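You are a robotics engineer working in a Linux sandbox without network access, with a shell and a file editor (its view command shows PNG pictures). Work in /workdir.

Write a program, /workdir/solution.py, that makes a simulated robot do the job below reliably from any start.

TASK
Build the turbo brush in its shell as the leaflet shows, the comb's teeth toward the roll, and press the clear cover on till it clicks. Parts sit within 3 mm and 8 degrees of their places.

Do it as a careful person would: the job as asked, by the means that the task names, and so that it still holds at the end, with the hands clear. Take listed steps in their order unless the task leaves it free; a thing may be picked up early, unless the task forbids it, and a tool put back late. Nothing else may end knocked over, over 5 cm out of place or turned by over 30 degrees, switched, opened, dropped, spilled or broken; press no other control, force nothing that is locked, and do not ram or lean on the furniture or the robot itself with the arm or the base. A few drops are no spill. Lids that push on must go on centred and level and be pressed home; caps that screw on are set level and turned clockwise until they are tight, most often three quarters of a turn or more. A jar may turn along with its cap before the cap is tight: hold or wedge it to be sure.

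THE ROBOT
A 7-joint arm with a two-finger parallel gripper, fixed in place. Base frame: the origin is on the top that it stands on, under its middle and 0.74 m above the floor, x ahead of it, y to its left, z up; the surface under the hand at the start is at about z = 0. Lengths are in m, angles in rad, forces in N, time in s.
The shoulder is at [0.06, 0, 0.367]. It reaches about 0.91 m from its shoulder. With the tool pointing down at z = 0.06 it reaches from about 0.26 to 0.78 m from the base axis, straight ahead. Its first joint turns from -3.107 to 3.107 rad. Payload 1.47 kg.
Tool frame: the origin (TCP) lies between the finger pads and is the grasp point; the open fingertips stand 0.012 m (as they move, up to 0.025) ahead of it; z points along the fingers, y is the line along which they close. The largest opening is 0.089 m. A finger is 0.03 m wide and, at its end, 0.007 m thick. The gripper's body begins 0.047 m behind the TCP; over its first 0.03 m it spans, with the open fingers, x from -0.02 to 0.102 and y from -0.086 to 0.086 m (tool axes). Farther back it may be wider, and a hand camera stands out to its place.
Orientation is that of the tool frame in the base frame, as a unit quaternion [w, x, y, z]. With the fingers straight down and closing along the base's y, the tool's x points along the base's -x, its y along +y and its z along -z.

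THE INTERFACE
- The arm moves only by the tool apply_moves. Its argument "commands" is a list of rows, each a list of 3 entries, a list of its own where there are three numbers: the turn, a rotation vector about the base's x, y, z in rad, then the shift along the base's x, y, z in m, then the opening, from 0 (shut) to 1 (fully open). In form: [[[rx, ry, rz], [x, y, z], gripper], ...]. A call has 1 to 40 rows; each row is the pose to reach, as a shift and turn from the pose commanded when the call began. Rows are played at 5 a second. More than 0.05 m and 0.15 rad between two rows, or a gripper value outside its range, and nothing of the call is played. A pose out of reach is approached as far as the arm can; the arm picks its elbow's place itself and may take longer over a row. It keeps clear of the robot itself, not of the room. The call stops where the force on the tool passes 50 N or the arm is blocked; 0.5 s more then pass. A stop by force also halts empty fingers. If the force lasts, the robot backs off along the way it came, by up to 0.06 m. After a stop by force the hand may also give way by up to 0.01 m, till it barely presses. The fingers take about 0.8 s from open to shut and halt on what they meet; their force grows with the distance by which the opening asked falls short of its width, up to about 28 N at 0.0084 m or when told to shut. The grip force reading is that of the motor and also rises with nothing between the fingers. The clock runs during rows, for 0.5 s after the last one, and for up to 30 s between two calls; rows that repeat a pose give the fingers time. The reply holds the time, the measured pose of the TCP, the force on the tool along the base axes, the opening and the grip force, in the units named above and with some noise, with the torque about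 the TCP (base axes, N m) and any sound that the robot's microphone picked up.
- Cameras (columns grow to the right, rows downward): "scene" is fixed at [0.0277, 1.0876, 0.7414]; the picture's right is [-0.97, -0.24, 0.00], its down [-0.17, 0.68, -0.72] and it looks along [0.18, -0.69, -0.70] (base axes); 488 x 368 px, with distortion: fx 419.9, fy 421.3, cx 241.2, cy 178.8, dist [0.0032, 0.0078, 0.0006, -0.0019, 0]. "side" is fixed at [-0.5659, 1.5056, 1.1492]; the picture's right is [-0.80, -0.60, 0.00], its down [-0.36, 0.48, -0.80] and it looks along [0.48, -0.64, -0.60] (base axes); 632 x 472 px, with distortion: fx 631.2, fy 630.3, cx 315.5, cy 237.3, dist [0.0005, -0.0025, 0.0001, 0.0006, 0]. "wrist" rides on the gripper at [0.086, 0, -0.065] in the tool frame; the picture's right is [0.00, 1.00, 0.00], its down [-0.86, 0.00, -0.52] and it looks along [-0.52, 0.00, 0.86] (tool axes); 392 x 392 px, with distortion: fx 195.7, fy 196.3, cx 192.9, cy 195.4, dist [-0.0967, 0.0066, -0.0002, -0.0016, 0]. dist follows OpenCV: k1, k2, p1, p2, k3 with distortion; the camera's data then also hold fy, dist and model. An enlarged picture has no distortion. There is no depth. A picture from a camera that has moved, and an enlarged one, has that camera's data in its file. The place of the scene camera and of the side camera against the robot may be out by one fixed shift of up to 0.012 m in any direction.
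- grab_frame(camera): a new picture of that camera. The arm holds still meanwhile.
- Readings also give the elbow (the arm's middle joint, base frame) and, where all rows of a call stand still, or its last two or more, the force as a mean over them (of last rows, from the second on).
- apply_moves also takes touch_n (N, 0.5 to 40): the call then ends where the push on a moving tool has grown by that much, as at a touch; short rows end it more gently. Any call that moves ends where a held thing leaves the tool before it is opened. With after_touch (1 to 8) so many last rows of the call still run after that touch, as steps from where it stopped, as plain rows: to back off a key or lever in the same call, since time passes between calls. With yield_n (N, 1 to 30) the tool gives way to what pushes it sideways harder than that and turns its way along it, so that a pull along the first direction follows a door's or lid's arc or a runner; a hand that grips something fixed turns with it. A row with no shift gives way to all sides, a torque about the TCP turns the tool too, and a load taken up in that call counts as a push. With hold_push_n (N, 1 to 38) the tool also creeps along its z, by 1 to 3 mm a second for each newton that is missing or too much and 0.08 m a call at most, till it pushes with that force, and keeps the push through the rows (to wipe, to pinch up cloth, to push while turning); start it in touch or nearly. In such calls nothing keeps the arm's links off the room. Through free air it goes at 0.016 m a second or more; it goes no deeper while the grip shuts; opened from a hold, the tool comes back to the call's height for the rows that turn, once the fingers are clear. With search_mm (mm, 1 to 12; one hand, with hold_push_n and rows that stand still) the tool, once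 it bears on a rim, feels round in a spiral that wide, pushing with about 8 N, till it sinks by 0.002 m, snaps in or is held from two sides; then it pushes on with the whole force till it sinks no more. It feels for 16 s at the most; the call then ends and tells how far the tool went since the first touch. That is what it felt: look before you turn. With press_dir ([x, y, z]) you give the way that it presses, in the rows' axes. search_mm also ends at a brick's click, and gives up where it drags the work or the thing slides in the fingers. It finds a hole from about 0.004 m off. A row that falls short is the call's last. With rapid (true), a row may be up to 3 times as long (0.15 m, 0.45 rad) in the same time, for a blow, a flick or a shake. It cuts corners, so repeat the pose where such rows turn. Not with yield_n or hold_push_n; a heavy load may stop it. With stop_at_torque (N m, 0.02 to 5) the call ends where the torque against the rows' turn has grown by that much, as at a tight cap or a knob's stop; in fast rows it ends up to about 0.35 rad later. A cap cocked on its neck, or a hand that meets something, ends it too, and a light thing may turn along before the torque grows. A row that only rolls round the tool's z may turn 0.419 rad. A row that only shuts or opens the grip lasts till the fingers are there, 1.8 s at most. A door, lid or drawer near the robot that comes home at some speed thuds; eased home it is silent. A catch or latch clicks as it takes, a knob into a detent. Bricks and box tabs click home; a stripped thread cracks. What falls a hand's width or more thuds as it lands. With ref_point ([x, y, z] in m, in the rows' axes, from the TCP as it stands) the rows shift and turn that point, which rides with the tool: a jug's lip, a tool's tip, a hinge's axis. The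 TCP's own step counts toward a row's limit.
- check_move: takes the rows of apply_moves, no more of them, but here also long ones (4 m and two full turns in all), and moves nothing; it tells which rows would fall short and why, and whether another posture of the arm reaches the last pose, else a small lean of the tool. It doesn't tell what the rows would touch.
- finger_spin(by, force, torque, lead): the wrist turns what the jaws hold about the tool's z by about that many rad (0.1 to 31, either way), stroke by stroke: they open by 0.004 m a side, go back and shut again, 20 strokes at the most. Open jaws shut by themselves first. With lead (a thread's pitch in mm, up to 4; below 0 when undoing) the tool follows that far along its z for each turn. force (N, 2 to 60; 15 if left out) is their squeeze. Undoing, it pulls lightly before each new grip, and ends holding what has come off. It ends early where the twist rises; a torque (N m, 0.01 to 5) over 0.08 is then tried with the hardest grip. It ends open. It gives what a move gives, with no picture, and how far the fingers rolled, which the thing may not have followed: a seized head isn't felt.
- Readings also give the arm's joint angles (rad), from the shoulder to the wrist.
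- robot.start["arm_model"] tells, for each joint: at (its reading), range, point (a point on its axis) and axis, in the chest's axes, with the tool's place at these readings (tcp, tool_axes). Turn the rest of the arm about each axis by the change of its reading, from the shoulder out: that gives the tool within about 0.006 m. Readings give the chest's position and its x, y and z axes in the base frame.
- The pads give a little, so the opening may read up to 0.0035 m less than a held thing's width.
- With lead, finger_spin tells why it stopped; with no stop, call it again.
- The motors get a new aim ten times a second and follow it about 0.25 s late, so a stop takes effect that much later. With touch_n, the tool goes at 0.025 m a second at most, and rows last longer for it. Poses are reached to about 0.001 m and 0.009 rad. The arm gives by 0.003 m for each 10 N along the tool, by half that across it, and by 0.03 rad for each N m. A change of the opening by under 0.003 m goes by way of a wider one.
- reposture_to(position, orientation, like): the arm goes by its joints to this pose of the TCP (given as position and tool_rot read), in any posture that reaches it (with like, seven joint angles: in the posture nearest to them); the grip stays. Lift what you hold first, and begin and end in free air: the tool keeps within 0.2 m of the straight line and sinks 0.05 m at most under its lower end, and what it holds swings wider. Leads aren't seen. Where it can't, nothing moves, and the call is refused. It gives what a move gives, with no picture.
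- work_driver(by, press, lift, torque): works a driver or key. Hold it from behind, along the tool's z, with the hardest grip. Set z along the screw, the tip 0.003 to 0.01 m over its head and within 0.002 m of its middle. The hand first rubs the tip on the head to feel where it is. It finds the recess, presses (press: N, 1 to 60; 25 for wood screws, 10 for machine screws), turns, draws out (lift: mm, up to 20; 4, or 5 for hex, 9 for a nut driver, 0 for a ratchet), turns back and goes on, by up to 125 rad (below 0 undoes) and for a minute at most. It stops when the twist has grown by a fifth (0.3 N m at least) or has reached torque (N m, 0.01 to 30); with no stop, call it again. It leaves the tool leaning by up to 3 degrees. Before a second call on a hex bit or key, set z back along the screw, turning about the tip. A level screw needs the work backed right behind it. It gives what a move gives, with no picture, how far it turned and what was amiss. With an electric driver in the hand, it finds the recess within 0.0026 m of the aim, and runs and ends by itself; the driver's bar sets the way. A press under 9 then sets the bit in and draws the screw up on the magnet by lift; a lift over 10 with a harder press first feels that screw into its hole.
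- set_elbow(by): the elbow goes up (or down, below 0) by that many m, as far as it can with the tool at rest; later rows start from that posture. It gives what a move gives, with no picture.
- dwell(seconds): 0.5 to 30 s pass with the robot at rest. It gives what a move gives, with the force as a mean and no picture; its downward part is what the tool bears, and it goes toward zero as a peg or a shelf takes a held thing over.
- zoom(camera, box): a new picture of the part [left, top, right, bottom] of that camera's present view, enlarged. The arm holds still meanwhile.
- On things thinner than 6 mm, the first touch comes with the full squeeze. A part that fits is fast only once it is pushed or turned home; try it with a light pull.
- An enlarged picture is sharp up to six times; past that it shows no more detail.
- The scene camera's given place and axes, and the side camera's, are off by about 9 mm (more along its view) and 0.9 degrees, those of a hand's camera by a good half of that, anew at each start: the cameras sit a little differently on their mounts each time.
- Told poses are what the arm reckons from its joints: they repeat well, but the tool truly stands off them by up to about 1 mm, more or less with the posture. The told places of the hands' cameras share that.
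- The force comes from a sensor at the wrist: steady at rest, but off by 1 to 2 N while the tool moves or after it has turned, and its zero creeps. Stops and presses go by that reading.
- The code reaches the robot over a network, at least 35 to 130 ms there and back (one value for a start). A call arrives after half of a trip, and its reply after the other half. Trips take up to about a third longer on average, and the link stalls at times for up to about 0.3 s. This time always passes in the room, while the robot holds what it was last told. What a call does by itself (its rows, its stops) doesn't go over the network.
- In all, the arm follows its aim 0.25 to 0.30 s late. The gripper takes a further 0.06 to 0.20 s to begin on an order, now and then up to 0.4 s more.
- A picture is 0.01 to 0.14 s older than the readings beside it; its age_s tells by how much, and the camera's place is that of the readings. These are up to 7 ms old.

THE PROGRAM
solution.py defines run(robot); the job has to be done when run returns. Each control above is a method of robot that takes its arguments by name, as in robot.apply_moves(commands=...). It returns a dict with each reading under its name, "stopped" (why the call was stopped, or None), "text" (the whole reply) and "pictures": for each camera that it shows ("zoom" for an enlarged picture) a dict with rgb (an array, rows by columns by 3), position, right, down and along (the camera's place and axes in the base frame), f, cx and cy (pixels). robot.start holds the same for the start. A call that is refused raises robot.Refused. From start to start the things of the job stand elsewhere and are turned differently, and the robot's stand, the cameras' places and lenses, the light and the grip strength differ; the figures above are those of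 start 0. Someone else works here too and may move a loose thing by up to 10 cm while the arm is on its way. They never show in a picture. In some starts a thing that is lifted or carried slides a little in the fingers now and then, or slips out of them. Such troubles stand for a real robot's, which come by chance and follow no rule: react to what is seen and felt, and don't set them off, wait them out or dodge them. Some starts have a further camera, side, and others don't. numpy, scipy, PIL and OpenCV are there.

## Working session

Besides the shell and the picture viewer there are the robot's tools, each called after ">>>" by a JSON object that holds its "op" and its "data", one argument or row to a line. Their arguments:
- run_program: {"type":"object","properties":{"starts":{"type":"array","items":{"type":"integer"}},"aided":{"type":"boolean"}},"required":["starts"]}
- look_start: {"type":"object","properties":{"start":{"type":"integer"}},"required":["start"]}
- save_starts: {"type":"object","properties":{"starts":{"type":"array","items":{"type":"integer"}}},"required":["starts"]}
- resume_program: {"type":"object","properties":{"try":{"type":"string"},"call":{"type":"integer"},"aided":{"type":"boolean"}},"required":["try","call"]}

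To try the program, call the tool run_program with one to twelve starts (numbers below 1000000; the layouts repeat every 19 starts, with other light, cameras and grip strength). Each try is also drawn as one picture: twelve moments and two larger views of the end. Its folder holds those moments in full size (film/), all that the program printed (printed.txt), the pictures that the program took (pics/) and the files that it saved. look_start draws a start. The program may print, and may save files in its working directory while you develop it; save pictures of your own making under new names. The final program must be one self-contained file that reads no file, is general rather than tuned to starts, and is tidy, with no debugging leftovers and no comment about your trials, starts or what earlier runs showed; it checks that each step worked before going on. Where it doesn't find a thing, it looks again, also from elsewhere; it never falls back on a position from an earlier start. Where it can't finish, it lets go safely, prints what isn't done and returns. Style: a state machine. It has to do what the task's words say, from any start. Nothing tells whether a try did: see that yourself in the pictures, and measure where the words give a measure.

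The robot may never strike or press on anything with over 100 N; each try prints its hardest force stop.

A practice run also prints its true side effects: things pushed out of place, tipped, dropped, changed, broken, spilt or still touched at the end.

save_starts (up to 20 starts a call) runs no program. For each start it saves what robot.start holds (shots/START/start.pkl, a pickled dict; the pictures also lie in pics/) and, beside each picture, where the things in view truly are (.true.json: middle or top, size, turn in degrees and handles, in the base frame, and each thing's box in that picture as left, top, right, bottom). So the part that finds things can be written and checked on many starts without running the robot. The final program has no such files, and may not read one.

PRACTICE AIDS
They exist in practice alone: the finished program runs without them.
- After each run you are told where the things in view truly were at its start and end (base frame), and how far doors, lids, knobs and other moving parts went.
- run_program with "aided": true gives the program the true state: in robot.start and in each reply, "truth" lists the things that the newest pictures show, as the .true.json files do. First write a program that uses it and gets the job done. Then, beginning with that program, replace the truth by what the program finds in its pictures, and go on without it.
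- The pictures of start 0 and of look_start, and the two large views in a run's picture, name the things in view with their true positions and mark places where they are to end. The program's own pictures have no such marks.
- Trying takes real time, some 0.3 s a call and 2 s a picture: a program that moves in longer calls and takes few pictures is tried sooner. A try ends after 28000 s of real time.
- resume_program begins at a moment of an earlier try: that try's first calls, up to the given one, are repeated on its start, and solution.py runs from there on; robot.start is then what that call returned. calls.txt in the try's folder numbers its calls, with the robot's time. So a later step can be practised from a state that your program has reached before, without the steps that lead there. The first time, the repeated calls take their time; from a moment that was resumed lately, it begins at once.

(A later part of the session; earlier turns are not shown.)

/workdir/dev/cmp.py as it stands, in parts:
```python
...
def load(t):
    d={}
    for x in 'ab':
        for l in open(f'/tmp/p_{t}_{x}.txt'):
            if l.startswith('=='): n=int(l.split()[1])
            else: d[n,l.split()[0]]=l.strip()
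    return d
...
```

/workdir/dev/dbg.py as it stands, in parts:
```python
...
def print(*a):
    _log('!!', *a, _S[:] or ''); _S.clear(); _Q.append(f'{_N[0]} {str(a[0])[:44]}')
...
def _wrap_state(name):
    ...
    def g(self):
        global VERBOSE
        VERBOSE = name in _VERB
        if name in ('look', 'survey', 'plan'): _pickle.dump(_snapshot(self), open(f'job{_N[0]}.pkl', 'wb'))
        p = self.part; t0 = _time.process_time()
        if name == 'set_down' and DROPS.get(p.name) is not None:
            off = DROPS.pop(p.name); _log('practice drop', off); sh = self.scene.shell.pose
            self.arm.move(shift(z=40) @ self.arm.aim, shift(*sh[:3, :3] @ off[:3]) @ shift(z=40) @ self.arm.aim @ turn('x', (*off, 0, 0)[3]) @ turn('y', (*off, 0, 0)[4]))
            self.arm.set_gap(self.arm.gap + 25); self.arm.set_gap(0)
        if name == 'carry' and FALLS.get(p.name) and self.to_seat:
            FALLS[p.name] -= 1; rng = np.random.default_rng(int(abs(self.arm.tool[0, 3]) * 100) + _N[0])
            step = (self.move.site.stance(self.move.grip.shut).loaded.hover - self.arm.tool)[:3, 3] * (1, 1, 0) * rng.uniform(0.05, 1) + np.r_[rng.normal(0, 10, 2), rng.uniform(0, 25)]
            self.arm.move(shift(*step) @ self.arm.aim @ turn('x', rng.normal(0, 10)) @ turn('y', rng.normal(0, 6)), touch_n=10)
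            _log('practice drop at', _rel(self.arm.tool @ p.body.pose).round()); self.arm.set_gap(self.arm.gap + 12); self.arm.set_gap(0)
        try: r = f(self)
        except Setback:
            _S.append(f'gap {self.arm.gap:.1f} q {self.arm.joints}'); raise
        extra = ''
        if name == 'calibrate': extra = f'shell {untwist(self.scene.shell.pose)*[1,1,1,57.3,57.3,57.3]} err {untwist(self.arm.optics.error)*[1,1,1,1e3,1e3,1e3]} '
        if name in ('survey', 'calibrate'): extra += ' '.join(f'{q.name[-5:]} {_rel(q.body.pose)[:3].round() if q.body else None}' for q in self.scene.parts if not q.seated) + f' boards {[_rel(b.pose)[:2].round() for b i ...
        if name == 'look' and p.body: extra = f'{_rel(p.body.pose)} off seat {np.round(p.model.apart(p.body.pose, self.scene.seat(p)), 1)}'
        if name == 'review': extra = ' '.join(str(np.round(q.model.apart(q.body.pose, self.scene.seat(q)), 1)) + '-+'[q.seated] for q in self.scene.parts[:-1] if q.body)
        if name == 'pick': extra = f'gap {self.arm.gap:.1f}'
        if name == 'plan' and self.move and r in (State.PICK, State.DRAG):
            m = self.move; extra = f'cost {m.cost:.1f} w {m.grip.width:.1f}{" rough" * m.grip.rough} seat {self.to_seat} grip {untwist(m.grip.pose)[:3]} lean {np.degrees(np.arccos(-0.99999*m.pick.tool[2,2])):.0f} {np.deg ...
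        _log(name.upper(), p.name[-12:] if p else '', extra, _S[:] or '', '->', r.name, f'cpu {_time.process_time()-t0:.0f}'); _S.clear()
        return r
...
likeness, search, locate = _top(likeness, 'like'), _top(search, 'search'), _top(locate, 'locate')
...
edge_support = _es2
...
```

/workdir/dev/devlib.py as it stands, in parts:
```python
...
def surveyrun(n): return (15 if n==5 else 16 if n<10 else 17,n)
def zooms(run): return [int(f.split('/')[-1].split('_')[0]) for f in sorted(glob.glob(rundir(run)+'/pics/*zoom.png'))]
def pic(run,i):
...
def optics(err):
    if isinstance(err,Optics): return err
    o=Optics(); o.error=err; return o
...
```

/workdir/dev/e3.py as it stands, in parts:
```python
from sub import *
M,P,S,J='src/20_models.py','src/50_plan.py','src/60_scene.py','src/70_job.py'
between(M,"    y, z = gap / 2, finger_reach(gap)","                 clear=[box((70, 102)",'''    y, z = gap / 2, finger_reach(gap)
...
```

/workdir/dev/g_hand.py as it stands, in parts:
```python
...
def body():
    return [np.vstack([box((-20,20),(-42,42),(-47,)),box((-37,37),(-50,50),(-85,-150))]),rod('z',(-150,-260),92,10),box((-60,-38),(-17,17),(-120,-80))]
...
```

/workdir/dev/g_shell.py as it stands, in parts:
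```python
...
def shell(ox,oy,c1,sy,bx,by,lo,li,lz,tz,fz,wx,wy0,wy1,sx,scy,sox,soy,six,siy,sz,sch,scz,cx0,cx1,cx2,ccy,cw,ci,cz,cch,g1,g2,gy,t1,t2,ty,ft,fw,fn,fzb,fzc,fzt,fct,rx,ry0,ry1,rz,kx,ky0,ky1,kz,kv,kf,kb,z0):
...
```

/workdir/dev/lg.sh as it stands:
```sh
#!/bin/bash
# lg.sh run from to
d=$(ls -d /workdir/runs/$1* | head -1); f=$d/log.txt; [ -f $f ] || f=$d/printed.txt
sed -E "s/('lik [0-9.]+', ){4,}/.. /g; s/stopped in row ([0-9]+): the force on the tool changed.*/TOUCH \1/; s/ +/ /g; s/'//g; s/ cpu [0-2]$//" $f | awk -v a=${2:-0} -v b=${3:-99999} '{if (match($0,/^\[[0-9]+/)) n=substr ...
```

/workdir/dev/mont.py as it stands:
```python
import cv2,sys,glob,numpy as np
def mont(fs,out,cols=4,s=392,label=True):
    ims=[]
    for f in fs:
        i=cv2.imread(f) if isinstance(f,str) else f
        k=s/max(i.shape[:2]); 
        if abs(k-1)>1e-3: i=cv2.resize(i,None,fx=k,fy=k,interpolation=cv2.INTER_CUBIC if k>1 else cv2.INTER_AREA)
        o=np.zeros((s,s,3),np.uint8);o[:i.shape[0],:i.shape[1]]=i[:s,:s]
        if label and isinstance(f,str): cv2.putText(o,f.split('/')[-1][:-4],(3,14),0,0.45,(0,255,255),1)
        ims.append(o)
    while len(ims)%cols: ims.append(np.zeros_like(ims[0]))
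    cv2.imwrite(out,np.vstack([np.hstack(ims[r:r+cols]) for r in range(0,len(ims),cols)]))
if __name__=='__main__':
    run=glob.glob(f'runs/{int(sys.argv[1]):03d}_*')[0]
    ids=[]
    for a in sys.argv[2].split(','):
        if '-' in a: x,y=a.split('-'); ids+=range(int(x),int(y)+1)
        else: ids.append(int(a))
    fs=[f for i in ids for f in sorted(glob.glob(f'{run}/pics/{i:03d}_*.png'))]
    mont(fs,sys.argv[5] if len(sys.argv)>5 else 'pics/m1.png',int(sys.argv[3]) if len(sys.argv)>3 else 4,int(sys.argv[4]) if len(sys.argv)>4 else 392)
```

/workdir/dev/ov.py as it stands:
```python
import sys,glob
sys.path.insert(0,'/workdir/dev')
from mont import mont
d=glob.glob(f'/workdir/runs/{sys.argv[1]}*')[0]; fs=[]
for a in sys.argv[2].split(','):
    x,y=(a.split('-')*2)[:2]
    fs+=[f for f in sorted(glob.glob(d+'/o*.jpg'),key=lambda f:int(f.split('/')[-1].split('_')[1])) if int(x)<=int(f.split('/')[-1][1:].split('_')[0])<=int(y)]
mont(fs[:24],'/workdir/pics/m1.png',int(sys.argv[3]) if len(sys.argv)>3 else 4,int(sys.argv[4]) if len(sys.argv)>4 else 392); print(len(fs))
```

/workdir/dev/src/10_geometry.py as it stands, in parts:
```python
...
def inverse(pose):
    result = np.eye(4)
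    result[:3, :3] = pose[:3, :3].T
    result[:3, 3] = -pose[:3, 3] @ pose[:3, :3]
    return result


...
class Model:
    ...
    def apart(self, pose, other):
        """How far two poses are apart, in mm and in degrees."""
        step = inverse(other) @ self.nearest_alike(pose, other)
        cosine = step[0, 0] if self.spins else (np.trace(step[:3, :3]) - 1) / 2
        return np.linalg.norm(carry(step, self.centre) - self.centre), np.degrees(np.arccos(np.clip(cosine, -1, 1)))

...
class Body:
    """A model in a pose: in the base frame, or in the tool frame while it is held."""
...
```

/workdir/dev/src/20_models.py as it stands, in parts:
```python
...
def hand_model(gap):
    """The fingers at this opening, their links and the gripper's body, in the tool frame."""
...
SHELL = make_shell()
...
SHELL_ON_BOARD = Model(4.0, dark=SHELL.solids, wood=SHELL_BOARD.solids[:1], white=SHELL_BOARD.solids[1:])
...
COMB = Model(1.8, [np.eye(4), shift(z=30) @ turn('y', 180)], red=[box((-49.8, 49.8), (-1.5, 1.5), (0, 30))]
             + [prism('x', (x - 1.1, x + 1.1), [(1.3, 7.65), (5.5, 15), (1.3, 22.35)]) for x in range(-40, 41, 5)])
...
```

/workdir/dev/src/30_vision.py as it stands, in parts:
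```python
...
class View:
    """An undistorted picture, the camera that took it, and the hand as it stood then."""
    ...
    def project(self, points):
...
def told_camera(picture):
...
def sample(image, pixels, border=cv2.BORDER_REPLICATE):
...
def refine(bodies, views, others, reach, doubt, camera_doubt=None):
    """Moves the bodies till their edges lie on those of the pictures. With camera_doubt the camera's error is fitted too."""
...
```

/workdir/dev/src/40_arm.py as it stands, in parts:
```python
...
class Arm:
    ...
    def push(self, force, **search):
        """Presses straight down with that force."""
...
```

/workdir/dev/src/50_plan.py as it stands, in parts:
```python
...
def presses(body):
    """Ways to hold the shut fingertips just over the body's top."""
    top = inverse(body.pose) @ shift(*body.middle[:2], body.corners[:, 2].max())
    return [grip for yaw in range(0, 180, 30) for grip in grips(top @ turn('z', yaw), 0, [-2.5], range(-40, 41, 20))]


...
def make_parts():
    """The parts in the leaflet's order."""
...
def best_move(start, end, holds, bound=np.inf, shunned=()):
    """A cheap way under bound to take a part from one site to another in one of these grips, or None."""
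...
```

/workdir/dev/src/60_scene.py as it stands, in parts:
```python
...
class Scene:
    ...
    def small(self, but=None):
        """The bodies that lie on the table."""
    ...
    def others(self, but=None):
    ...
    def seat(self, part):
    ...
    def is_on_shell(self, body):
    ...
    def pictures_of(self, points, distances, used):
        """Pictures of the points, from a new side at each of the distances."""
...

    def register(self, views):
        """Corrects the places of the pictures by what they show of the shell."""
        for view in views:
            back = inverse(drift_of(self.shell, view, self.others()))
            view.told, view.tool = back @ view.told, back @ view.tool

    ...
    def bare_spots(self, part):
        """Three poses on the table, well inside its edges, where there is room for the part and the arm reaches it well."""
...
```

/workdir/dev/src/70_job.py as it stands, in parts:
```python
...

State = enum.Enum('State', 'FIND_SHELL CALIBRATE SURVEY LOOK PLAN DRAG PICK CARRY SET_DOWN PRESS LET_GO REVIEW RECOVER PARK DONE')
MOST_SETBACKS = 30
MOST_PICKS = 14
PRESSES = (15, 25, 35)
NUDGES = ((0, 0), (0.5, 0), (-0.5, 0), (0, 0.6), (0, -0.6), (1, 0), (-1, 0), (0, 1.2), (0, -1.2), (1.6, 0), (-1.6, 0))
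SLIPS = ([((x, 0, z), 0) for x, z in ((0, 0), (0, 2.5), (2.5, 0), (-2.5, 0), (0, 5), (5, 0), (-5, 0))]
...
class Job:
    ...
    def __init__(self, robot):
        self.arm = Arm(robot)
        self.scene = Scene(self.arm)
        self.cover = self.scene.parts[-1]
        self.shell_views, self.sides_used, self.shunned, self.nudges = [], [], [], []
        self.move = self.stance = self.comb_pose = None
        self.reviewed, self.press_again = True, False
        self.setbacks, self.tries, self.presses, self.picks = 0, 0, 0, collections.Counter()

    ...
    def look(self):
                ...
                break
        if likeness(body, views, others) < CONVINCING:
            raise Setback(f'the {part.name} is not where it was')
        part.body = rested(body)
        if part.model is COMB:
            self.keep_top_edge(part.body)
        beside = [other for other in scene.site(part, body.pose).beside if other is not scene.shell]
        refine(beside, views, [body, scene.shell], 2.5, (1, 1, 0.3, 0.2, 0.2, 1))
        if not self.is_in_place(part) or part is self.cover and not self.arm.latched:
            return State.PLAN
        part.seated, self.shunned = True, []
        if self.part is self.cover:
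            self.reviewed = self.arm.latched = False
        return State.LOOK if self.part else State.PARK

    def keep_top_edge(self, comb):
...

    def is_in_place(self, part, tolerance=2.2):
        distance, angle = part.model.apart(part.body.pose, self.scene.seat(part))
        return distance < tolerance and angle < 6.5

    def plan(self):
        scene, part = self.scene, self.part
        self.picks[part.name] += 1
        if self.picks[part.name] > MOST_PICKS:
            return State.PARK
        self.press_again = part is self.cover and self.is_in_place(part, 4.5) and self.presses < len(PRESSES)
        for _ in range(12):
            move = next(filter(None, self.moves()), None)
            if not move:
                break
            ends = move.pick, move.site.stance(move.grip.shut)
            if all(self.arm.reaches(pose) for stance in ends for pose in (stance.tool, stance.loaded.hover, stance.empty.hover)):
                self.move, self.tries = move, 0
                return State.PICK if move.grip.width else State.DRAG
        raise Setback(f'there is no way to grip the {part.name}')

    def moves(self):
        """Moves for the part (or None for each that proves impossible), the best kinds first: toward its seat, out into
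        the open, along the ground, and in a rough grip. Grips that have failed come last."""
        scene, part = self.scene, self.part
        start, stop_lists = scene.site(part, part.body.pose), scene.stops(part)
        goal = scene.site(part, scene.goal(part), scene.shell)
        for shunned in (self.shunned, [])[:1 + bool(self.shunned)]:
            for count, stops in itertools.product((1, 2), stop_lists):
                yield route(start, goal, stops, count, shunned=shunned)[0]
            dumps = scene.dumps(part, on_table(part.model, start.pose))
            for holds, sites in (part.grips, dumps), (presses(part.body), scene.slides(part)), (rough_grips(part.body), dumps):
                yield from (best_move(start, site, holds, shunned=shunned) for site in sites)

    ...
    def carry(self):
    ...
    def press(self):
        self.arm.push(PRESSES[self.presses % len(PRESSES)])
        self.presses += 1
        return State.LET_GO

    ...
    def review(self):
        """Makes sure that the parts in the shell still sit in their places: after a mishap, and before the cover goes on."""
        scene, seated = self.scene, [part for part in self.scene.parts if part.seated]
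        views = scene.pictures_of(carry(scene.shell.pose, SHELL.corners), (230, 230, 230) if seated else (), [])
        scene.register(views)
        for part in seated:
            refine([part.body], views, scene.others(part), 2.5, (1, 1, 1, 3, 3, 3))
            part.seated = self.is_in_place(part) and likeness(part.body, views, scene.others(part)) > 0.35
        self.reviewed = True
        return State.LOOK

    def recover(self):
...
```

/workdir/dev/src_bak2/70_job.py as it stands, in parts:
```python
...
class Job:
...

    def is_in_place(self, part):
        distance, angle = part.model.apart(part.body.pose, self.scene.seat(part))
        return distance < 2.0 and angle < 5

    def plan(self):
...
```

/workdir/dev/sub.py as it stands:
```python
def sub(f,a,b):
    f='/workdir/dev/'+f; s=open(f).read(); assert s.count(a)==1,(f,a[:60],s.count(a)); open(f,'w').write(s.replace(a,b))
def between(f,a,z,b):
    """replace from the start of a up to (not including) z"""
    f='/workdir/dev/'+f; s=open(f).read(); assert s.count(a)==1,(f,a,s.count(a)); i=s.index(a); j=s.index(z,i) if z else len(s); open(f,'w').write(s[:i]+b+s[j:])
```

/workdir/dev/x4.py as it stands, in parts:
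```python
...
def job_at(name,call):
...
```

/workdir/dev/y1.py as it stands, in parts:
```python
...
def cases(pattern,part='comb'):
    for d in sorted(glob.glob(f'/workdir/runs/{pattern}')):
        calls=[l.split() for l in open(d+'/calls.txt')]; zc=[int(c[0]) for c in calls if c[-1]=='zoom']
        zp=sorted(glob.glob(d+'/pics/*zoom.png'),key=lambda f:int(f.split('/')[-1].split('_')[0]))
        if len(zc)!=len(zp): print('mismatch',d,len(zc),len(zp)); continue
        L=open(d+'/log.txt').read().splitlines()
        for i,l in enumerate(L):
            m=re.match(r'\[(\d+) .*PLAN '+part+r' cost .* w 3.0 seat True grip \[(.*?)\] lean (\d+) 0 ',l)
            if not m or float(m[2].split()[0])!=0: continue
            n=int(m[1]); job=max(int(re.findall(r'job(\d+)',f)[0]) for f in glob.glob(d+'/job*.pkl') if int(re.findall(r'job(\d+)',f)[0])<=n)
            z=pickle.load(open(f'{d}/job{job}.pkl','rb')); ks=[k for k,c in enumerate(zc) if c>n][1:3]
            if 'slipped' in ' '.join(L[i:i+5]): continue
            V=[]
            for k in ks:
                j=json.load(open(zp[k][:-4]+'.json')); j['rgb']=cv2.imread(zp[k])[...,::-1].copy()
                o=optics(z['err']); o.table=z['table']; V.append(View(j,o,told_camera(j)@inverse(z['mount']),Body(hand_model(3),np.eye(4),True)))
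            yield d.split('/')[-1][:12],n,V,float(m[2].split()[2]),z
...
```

View /workdir/pics/m1.png

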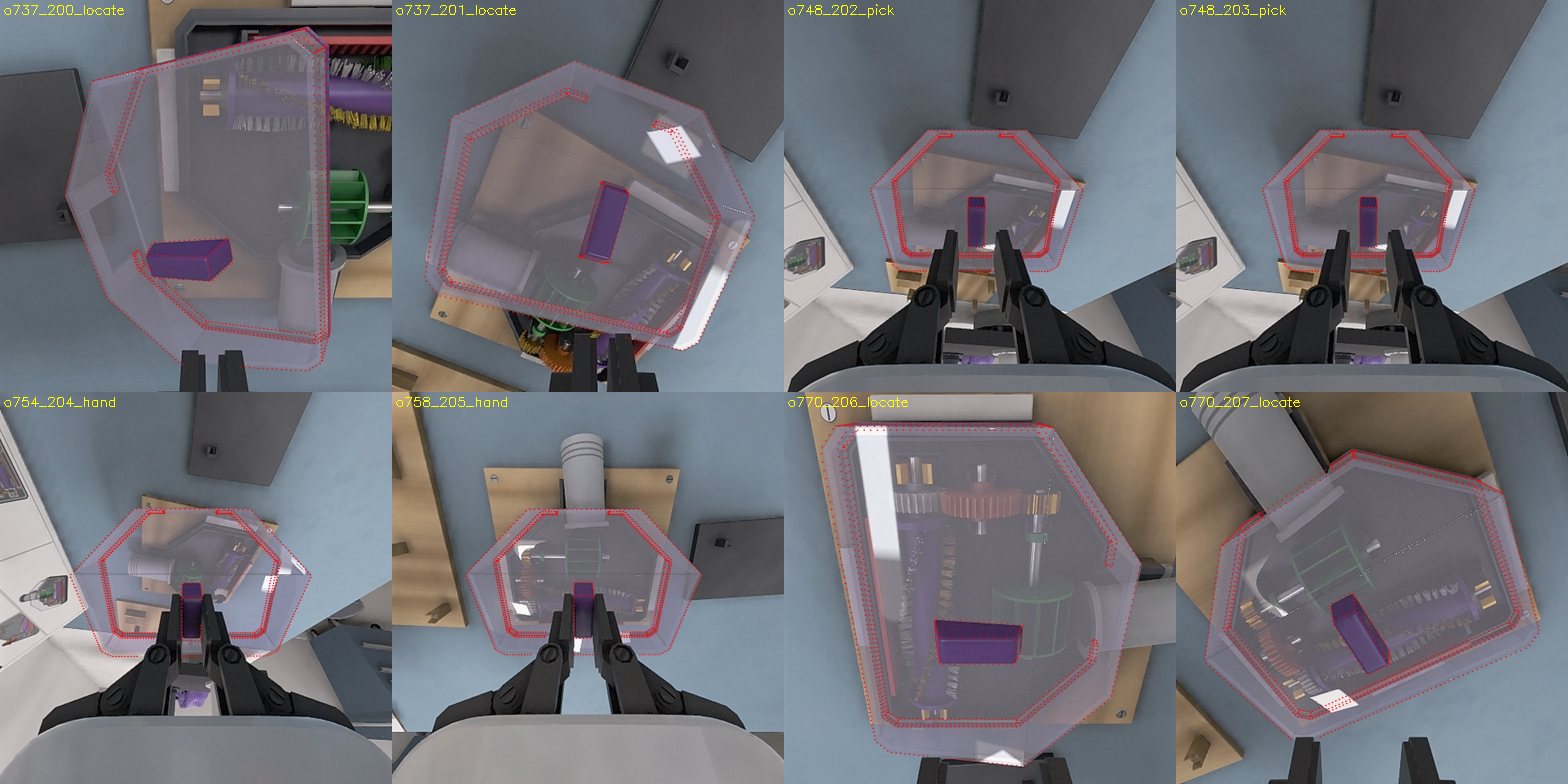

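>>> {"op": "resume_program", "data": {
  "try": "040_start218",
  "call": 764
}}

```text
start 218: the program ran to its end; ended at 1268 s after 109 calls; force stops 0; side effects: none; picture: runs/041_start218/film.png
truly, at the start (base frame, m): red comb middle [0.716, 0.236, 0.024], turned 5.0 degrees; bearing block middle [0.376, 0.292, 0.013], turned 2.0 degrees; bearing block middle [0.421, 0.377, 0.013], turned 24.0 degrees; small brush roll middle [0.255, 0.145, 0.034], turned -3.0 degrees; green turbine middle [0.258, 0.225, 0.034], turned -3.0 degrees; orange gear middle [0.219, 0.317, 0.034], turned -3.0 degrees; hose neck middle [0.244, 0.431, 0.019], turned 50.0 degrees; clear turbo brush cover middle [0.801, 0.384, 0.029], turned -92.0 degrees; axle board middle [0.26, 0.239, 0.019], turned -3.0 degrees; turbo brush shell middle [0.505, 0.208, 0.026], turned 0.0 degrees; turbo brush leaflet middle [0.505, 0.535, 0.133], turned 0.0 degrees
truly, at the end (base frame, m): red comb middle [0.506, 0.141, 0.028], turned 0.0 degrees; bearing block middle [0.437, 0.162, 0.026], turned 0.0 degrees; bearing block middle [0.573, 0.163, 0.026], turned 0.0 degrees; small brush roll middle [0.505, 0.162, 0.028], turned 0.0 degrees; green turbine middle [0.496, 0.221, 0.034], turned 53.0 degrees; orange gear middle [0.449, 0.192, 0.036], turned 0.0 degrees; hose neck middle [0.393, 0.318, 0.019], turned 177.0 degrees; clear turbo brush cover middle [0.506, 0.194, 0.05], turned 0.0 degrees; turbo brush shell middle [0.506, 0.208, 0.026], turned 0.0 degrees; comb board middle [0.718, 0.206, 0.011], turned 5.0 degrees; axle board middle [0.26, 0.239, 0.019], turned -3.0 degrees; turbo brush leaflet middle [0.505, 0.535, 0.133], turned 0.0 degrees
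1 setbacks; 873 The brush is built and its cover is on.
```

```bash
cd /workdir/dev; W=250 ./lg.sh 041; python ov.py 041 770-880 6 260
```

```text
[778 t1136 r1124] !! LOOK: the cover is not where it was [drift [-0.06 0.53 0.01] 0.36, drift [-0.22 0.16 -0.18] 0.46, loc 0.31, drift [-0.34 -0.19 -0.34] 0.39, drift [-0.27 -0.06 -0.19] 0.41, loc 0.33, gap 24.5 q [0.35 0.26 0.02 2.04 0.08 0.9 0.83]]
[778 t1136 r1124] RECOVER cover -> SURVEY
[810 t1162 r1169] SURVEY cover cover [ 1. -25. 32.] boards [array([211., 27.]), array([-244., 32.])] [sea 0.82, sea 0.75, sea 0.56] -> LOOK cpu 12
[816 t1182 r1187] LOOK cover [ 1.07 -25.46 31.74 13.55 -0.97 -0.42] off seat [20.8 13.6] [drift [-0.13 0.51 -0.25] 0.37, drift [-0. -0.29 -0.23] 0.44, loc 0.75] -> PLAN cpu 3
[822 t1182 r1191] PLAN cover cost 0.1 w 13.6 seat True grip [ 0. -0.52 71.75] lean 4 10 to [ 0. -14. 21.] -> PICK
[831 t1202 r1211] PICK cover gap 14.0 [edge 0.97, edge 0.97] -> CARRY
[835 t1207 r1219] CARRY cover [hand 0.78 [ 0.2 0.3 -0.3 0.2 -1.6 0.2]] -> SET_DOWN
[838 t1208 r1224] apply {touch_n: 5.0} [ 0.18 -14.66 111.85] F [-0. 0.3 -1.2] T [-0.05 0. 0. ] 14.0 
[839 t1210 r1228] apply {touch_n: 3} [ 0.07 -13.68 96.35] F [-0.3 0.2 1.5] T [0.16 0.05 0.02] 14.0 TOUCH 11
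[839 t1213 r1228] SET_DOWN cover [hand 0.86 [-0.3 0.1 0.4 -0.3 -0.1 -0.1], drift [-0.02 -0.37 0.07] 0.47] -> PRESS
[840 t1213 r1236] apply {hold_push_n: 25} [ 1.07 -14.69 93.25] F [-8.49 -4.65 23.61] T [0.2 0.28 0.05] 14.0 
[840 t1216 r1236] PRESS cover -> LET_GO
[843 t1222 r1247] LET_GO cover -> LOOK
[849 t1229 r1259] LOOK cover [ -0.64 -13.72 22.58 0.82 0.52 -0.19] off seat [1.6 1. ] [drift [-0.08 0.56 -0.06] 0.39, drift [ 0.21 0.2 -0.16] 0.37, loc 0.84] -> PLAN cpu 5
[855 t1229 r1264] PLAN cover cost 0.0 w 13.6 seat True grip [-0. -4. 72.06] lean 1 0 to [ 0. -14. 21.] -> PICK
[862 t1244 r1276] PICK cover gap 14.0 [edge 0.82, edge 0.82] -> PRESS
[863 t1244 r1285] apply {hold_push_n: 35} [ 1.47 -17.19 90.76] F [-16.68 -5.83 36.62] T [-0.14 0.4 0.06] 14.0 
[863 t1247 r1285] PRESS cover -> LET_GO
[865 t1249 r1292] apply {} [ 1.08 -18.07 104.66] F [ 0.1 -0.1 -0.3] T [ 0.02 0.01 -0. ] 24.5 [heard: snap]
[866 t1252 r1293] LET_GO cover -> LOOK
[872 t1260 r1307] LOOK cover [ 0.15 -12.94 19.32 1.15 -0.41 0.1 ] off seat [1.8 1.2] [drift [-0.11 -0.02 -0.6 ] 0.38, drift [-0.05 0.25 -0.51] 0.39, loc 0.73] -> PARK cpu 5
[873 t1268 r1313] PARK -> DONE
[873 t1268 r1313] !! The brush is built and its cover is on. 
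22
```

View /workdir/pics/m1.png

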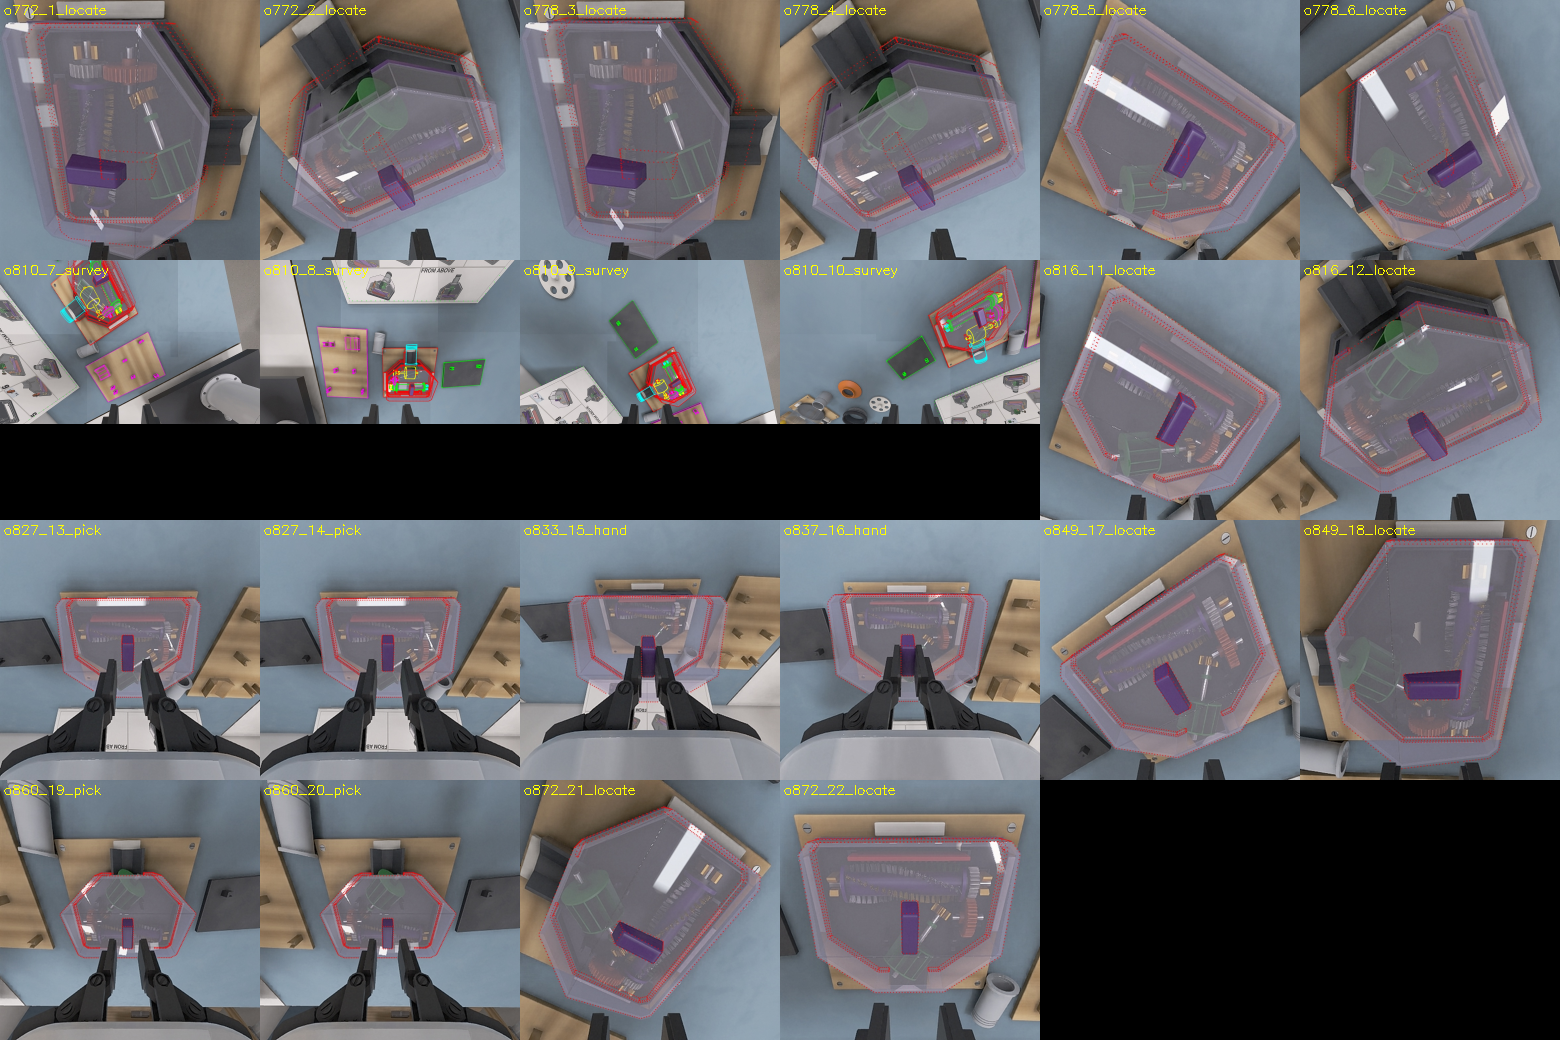

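```bash
cd /workdir/dev; cat > y2.py <<'EOT'
import glob,re,collections,numpy as np
R=collections.defaultdict(list); L=collections.defaultdict(list)
for f in sorted(glob.glob('/workdir/runs/03[3-7]_*/log.txt')+glob.glob('/workdir/runs/040*/log.txt')):
    for l in open(f):
        if ' REVIEW ' in l and '->' in l and '] REVIEW' in l:
            for k,m in enumerate(re.findall(r'\[\s*([\d.]+)\s+([\d.]+)\s*\]([+-])',l)):
                if m[2]=='+': R[k].append((float(m[0]),float(m[1])))
        m=re.search(r'\] LOOK (.*?) \[(.*?)\] off seat \[\s*([\d.]+)\s+([\d.]+)\s*\].*-> (LOOK|PARK)',l)
        if m: L[m[1]].append((float(m[3]),float(m[4]),float(m[2].split()[2])))
for D in R,L:
    for k,v in D.items():
        v=np.array(v); print(k,len(v),'dist',np.percentile(v[:,0],[50,90,100]).round(1),'angle',np.percentile(v[:,1],[50,90,97,100]).round(1),*(['z',np.percentile(v[:,2],[0,10,50,90,100]).round(1)] if v.shape[1]>2 else []))
EOT
python y2.py
cat > y3.py <<'EOT'
from devlib import *
import re
for d in sorted(glob.glob('/workdir/runs/037_*')+glob.glob('/workdir/runs/040_start218')+glob.glob('/workdir/runs/041_*')):
    zp=sorted(glob.glob(d+'/pics/*zoom.png'),key=lambda f:int(f.split('/')[-1].split('_')[0]))[-2:]
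    job=max(int(re.findall(r'job(\d+)',f)[0]) for f in glob.glob(d+'/job*.pkl')); z=pickle.load(open(f'{d}/job{job}.pkl','rb')); V=[]
    for f in zp:
        j=json.load(open(f[:-4]+'.json')); j['rgb']=cv2.imread(f)[...,::-1].copy()
        o=optics(z['err']); o.table=z['table']; V.append(View(j,o,told_camera(j)@inverse(z['mount']),Body(hand_model(25),np.eye(4),True)))
    P=make_parts(); B=[Body(p.model,pose) for p,(s,pose) in zip(P,z['parts'])]; sh=Body(SHELL_ON_BOARD,z['shell']); out=''
    for p,b in zip(P[:-1],B):
        o=[x for x in B if x is not b]+[sh]; refine([b],V,o,2.5,(1,1,1,3,3,3)); a=p.model.apart(b.pose,sh.pose@p.seat)
        out+=f' | {edge_support(b,V,o):.2f} {a[0]:.1f} {a[1]:.1f}'
    print(d[-12:],out)
EOT
python y3.py
```

```text
0 98 dist [0.7 1.1 1.6] angle [0.9 1.9 3.2 3.7]
1 83 dist [0.6 1.2 1.4] angle [1.  1.8 2.5 3.1]
2 65 dist [0.5 0.7 1.1] angle [0.3 0.7 3.6 4.1]
3 61 dist [0.9 1.2 1.3] angle [0.1 0.2 0.4 0.4]
4 48 dist [0.5 0.7 0.8] angle [0.4 0.8 1.1 1.2]
5 43 dist [0.7 1.  1.1] angle [0.2 0.3 0.4 0.6]
6 34 dist [0.8 1.1 1.2] angle [0.2 0.4 0.9 1.1]
earing block 68 dist [0.5 0.9 1.1] angle [0.5 1.  1.3 2.4] z [12.8 12.8 12.9 13.  13.2]
comb 32 dist [0.4 0.7 0.8] angle [0.4 0.6 0.6 0.7] z [12.7 12.9 13.  13.2 13.3]
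brush roll 26 dist [0.8 1.  1.1] angle [0.1 0.2 0.3 0.4] z [27.6 27.7 27.8 27.9 28. ]
gear 26 dist [0.4 0.6 0.6] angle [0.4 0.6 0.8 0.9] z [35.6 35.6 35.8 35.9 36.1]
turbine 26 dist [0.6 0.8 0.9] angle [0.1 0.3 0.4 0.4] z [35.6 35.8 35.9 36.  36. ]
hose neck 26 dist [1.  1.2 1.4] angle [0.1 0.3 0.4 0.6] z [34.1 34.4 34.6 35.  35.3]
cover 26 dist [0.6 1.1 1.4] angle [0.4 1.1 1.5 1.6] z [19.6 20.  20.6 21.2 21.6]
037_start210  | 0.71 1.4 0.9 | 0.64 0.6 1.6 | 0.41 0.8 0.9 | 0.47 1.6 0.7 | 0.56 1.6 0.6 | 0.45 1.6 0.6 | 0.54 1.1 0.3
037_start211  | 0.53 0.5 1.6 | 0.56 0.8 0.8 | 0.33 1.0 6.1 | 0.33 0.7 0.7 | 0.41 0.6 0.9 | 0.32 0.8 0.5 | 0.57 1.4 0.3
037_start212  | 0.68 0.5 0.2 | 0.59 1.0 0.9 | 0.27 0.9 1.4 | 0.38 1.2 0.6 | 0.48 1.1 1.7 | 0.42 1.5 0.3 | 0.62 0.6 0.4
037_start213  | 0.67 0.7 1.6 | 0.67 0.2 1.4 | 0.38 0.6 1.2 | 0.52 0.8 0.4 | 0.57 0.6 1.0 | 0.47 0.8 0.3 | 0.70 1.4 0.4
037_start214  | 0.62 0.5 2.4 | 0.60 1.2 1.3 | 0.30 0.9 0.6 | 0.43 0.5 0.1 | 0.39 1.4 1.0 | 0.46 0.9 0.4 | 0.58 0.7 0.3
037_start215  | 0.60 0.5 1.4 | 0.56 1.4 1.9 | 0.26 1.2 4.3 | 0.38 1.1 0.1 | 0.43 0.7 0.9 | 0.37 1.4 0.2 | 0.54 0.4 1.7
037_start216  | 0.76 0.8 3.5 | 0.70 0.6 1.6 | 0.42 1.1 0.5 | 0.50 1.5 0.6 | 0.62 0.8 0.5 | 0.49 1.1 0.4 | 0.67 0.8 0.5
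037_start217  | 0.78 1.0 2.8 | 0.71 0.4 1.6 | 0.46 0.7 0.7 | 0.52 1.2 0.3 | 0.62 1.6 0.4 | 0.52 1.4 0.6 | 0.68 0.8 0.2
037_start218  | 0.72 0.2 0.7 | 0.57 1.3 2.5 | 0.34 0.5 1.0 | 0.41 0.9 0.3 | 0.47 1.1 1.6 | 0.37 0.6 1.1 | 0.66 0.4 0.2
037_start219  | 0.71 0.7 1.5 | 0.66 0.3 1.4 | 0.41 0.7 0.5 | 0.49 1.1 0.4 | 0.59 0.7 0.6 | 0.42 1.5 0.2 | 0.66 0.8 0.2
040_start218  | 0.56 0.6 1.9 | 0.62 1.2 1.7 | 0.27 1.0 8.0 | 0.38 0.9 0.4 | 0.45 1.1 0.7 | 0.39 0.9 0.0 | 0.63 1.4 7.5
041_start218  | 0.59 0.7 1.0 | 0.57 1.1 0.7 | 0.40 0.8 0.9 | 0.42 1.1 0.2 | 0.49 0.5 0.5 | 0.10 1.7 3.7 | 0.10 2.8 1.2
```

```bash
cd /workdir/dev; python - <<'EOT'
from sub import *
f='src/70_job.py'
sub(f,"LET_GO REVIEW RECOVER PARK DONE","LET_GO REVIEW INSPECT RECOVER PARK DONE")
sub(f,"PRESSES = (15, 25, 35)\n","")
sub(f,"self.setbacks, self.tries, self.presses, self.picks = 0, 0, 0, collections.Counter()","self.setbacks, self.tries, self.misses, self.picks = 0, 0, 0, collections.Counter()")
sub(f,"""        if not self.is_in_place(part) or part is self.cover and not self.arm.latched:
            return State.PLAN
        part.seated, self.shunned = True, []
        if self.part is self.cover:
            self.reviewed = self.arm.latched = False
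        return State.LOOK if self.part else State.PARK
""","""        if not self.is_in_place(part) or part is self.cover and not self.arm.latched:
            return State.PLAN
        part.seated, self.shunned, self.misses = True, [], 0
        if self.part is self.cover:
            self.reviewed = self.arm.latched = False
        return State.LOOK if self.part else State.INSPECT
""")
sub(f,"""    def is_in_place(self, part, tolerance=2.2):
        distance, angle = part.model.apart(part.body.pose, self.scene.seat(part))
        return distance < tolerance and angle < 6.5
""","""    def is_in_place(self, part):
        distance, angle = part.model.apart(part.body.pose, self.scene.seat(part))
        return distance < (4.5 if part is self.cover else 2.2) and angle < (3 if part.model.spins else 6.5)
""")
sub(f,"""        self.press_again = part is self.cover and self.is_in_place(part, 4.5) and self.presses < len(PRESSES)
""","""        self.misses += scene.is_on_shell(part.body)
        self.reviewed &= self.misses < 2
        self.press_again = part is self.cover and self.reviewed and self.is_in_place(part)
""")
sub(f,"""the open, along the ground, and in a rough grip. Grips that have failed come last.\"\"\"
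""","""the open, along the ground, and in a rough grip. Grips that have failed come last. A part that hides
        others which may have been knocked is taken off the shell first.\"\"\"
""")
sub(f,"""            for count, stops in itertools.product((1, 2), stop_lists):
""","""            if not self.reviewed and scene.is_on_shell(part.body) and part.model is not COMB:
                yield from (best_move(start, stop, part.grips, shunned=shunned) for stops in stop_lists for stop in stops)
            for count, stops in itertools.product((1, 2), stop_lists):
""")
sub(f,"""        self.arm.push(PRESSES[self.presses % len(PRESSES)])
        self.presses += 1
""","""        self.arm.push(25 if self.press_again else 15)
""")
sub(f,"""        views = scene.pictures_of(carry(scene.shell.pose, SHELL.corners), (230, 230, 230) if seated else (), [])
        scene.register(views)
        for part in seated:
""","""        views = scene.pictures_of_shell() if seated else []
        for part in seated:
""")
sub(f,"""        self.reviewed = True
        return State.LOOK
""","""        self.reviewed, self.misses = True, 0
        return State.LOOK

    def inspect(self):
        \"\"\"Makes sure, through the clear cover, that no part has moved as it went on.\"\"\"
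        scene, views = self.scene, self.scene.pictures_of_shell()
        for part in scene.parts[:-1]:
            refine([part.body], views, scene.others(part), 2.0, (1,) * 6)
            part.seated = self.is_in_place(part) and edge_support(part.body, views, scene.others(part)) > 0.18
        return State.PARK
""")
sub('src/60_scene.py',"""    def register(self, views):""","""    def pictures_of_shell(self):
        views = self.pictures_of(carry(self.shell.pose, SHELL.corners), (230, 230, 230), [])
        self.register(views)
        return views

    def register(self, views):""")
sub('dbg.py',"if name == 'review': extra","if name in ('review', 'inspect'): extra")
sub('src/50_plan.py',"range(-40, 41, 20))]","range(-60, 61, 20))]")
EOT
cat x4.py; export OMP_NUM_THREADS=1 OPENBLAS_NUM_THREADS=1; ls /workdir/runs/040_start214/job26*; python x4.py 040_start214 269
```

```text
from replay import *
from t_plan import desc,plan_out
def job_at(name,call):
    R=Replay(name); sc=R.scene(call); j=Job(FakeRobot(R.n%19)); j.arm=R.arm; j.scene=sc; j.cover=sc.parts[-1]; return j
if __name__=='__main__':
  for call in map(int,sys.argv[2:]):
    j=job_at(sys.argv[1],call); sc=j.scene; part=j.part; S=inverse(sc.shell.pose); part.body=rested(part.body)
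    print(call,[(S@p)[:2,3].round() for p in sc.bare_spots(part)],plan_out(j)[1],flush=True)
/workdir/runs/040_start214/job269.pkl
269 [array([ 420., -270.]), array([ 310., -270.]), array([ 190., -270.])]  | NONE 51s
```

```bash
cd /workdir/dev; cat replay.py; cat > y4.py <<'EOT'
from x4 import *
j=job_at(sys.argv[1],int(sys.argv[2])); sc=j.scene; S=inverse(sc.shell.pose); part=j.part
im=np.full((520,940,3),255,np.uint8); P=lambda p:(int(p[0]+470),int(240-p[1]))
for p in carry(S,sc.clutter): cv2.circle(im,P(p),3,(0,0,255),-1)
for b in sc.small()+sc.large[:2]:
    for p in carry(S@b.pose,b.model.cloud): cv2.circle(im,P(p),0,(90,90,90),-1)
for p in sc.bare_spots(part): cv2.circle(im,P((S@p)[:3,3]),12,(0,160,0),2)
cv2.imwrite('/workdir/pics/m1.png',im); print(len(sc.panoramas))
EOT
python y4.py 040_start214 269
```

```text
from devlib import *
import re
class Replay:
    def __init__(s,name):
        s.d=glob.glob(f'/workdir/runs/{name}*')[0]; s.n=int(s.d.split('start')[-1])
        calls=[int(l.split()[0]) for l in open(s.d+'/calls.txt') if 'zoom' in l]
        files=sorted(glob.glob(s.d+'/pics/*zoom.png'),key=lambda f:int(f.split('/')[-1].split('_')[0]))
        s.files=dict(zip(calls[-len(files):],files)); s.jobs=sorted(int(f.split('job')[-1][:-4]) for f in glob.glob(s.d+'/job*.pkl'))
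        s.log=open((glob.glob(s.d+'/log.txt')+[s.d+'/printed.txt'])[0]).read().splitlines()
    def scene(s,call):
        z=pickle.load(open(f'{s.d}/job{max(j for j in s.jobs if j<=call)}.pkl','rb')); arm=fakearm(s.n%19); sc=Scene(arm)
        arm.optics.error,arm.optics.table,arm.mount=z['err'],z['table'],z['mount']
        sc.shell=Body(SHELL_ON_BOARD,z['shell']); sc.large=[Body(m,p) for m,p in zip((STAND,LEAFLET,ROOM),z['large'])]
        sc.boards=[Body(COMB_BOARD if c else AXLE_BOARD,p) for c,p in z['boards']]
        for q,(st,pose) in zip(sc.parts,z['parts']): q.seated,q.body=st,None if pose is None else Body(q.model,pose)
        if z['pans']:
          for told,focal,middle,rgb,tool in pickle.load(open(z['pans'],'rb')):
            sc.panoramas.append(View(dict(rgb=rgb,f=focal,cx=middle[0],cy=middle[1],position=told[:3,3]/1e3,right=told[:3,0],down=told[:3,1],along=told[:3,2]),arm.optics,tool,Body(hand_model(89),np.eye(4),True)))
        sc.find_clutter(); s.arm=arm; return sc
    def view(s,call,gap=40):
        f=s.files[call]; j=json.load(open(f[:-4]+'.json')); j['rgb']=cv2.imread(f)[...,::-1].copy()
        return View(j,s.arm.optics,told_camera(j)@inverse(s.arm.mount),Body(hand_model(gap),np.eye(4),True))
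    def looks(s,word):
        for l in s.log:
            m=re.match(r'\[(\d+) .*?\] LOOK '+word+r' \[([^\]]*)\]',l)
            if m:
                c=int(m.group(1)); j=max([j for j in s.jobs if j<c]); sc=s.scene(j)
                vs=[s.view(k) for k in s.files if j<k<=c]
                if vs: yield c,sc,vs,sc.shell.pose@twist(np.array(m.group(2).split(),float)/[1,1,1,57.3,57.3,57.3])
4
```

View /workdir/pics/m1.png

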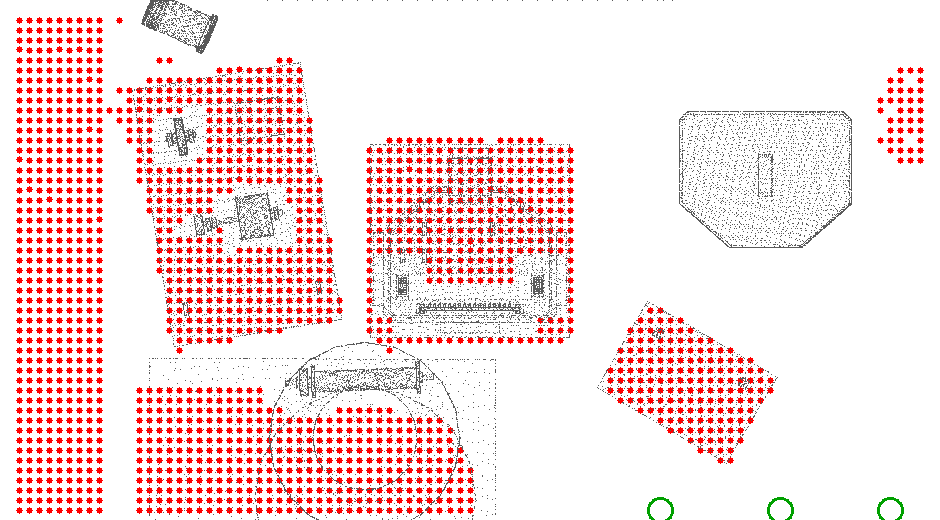

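```bash
cd /workdir/dev; cat > y5.py <<'EOT'
from x4 import *
j=job_at(sys.argv[1],int(sys.argv[2])); self=sc=j.scene; S=inverse(sc.shell.pose); part=j.part
for p in (380,-200,0),(380,-100,0),(420,-270,0),(310,-270,0),(150,170,0),(330,-70,0):
    spots=carry(sc.shell.pose,[p]); print(p,KDTree(self.clutter).query(spots)[0],min(body.distance(spots + (0, 0, 5))[0] for body in self.small(part)),[body.distance(spots + (0, 0, 80))[0].round() for body in self.large],np.linalg.norm(spots[:, :2] - self.arm.pivots[1, :2], axis=1))
print(part.model.radius)
EOT
python y5.py 040_start214 269
```

```text
(380, -200, 0) [94.34] 94.73643323315736 [np.float64(354.0), np.float64(404.0), np.float64(76.0)] [484.36]
(380, -100, 0) [89.44] 68.82331289069583 [np.float64(354.0), np.float64(323.0), np.float64(76.0)] [494.23]
(420, -270, 0) [165.53] 164.61066432808792 [np.float64(395.0), np.float64(461.0), np.float64(140.0)] [529.23]
(310, -270, 0) [70.71] 69.66759447108433 [np.float64(285.0), np.float64(460.0), np.float64(140.0)] [420.51]
(150, 170, 0) [94.34] 46.81048653852659 [np.float64(290.0), np.float64(104.0), np.float64(250.0)] [447.61]
(330, -70, 0) [70.71] 45.46624831722157 [np.float64(304.0), np.float64(299.0), np.float64(120.0)] [452.91]
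73.8576903547306
```

```bash
cd /workdir/dev; cat > y6.py <<'EOT'
from x4 import *
ims=[]
for name,call in ('040_start218',737),('040_start219',700):
    j=job_at(name,call); sc=j.scene
    g=np.stack(np.meshgrid(np.arange(-600,700,2),np.arange(400,-400,-2),[0.]),-1)[:,:,0]; p=carry(sc.shell.pose,g.reshape(-1,3)).reshape(g.shape); tot=np.zeros(g.shape); n=np.zeros(g.shape[:2])+1e-3
    for v in sc.panoramas:
        px,d=v.project(p); im=sample(v.image,px,cv2.BORDER_CONSTANT); m=(im.sum(2)>0)&(d>2); tot+=im*m[...,None]; n+=m
    im=(tot/n[...,None])[...,::-1].astype(np.uint8).copy()
    for x in range(-600,700,100): cv2.line(im,((x+600)//2,0),((x+600)//2,6),(0,255,255)); cv2.putText(im,str(x),((x+600)//2,16),0,0.35,(0,255,255))
    for y in range(-300,400,100): cv2.line(im,(0,(400-y)//2),(650,(400-y)//2),(0,255,255)) if y==-300 else None; cv2.putText(im,str(y),(0,(400-y)//2),0,0.35,(0,255,255))
    ims.append(im)
cv2.imwrite('/workdir/pics/m1.png',np.hstack(ims))
EOT
python y6.py
```

```text
(no output)
```

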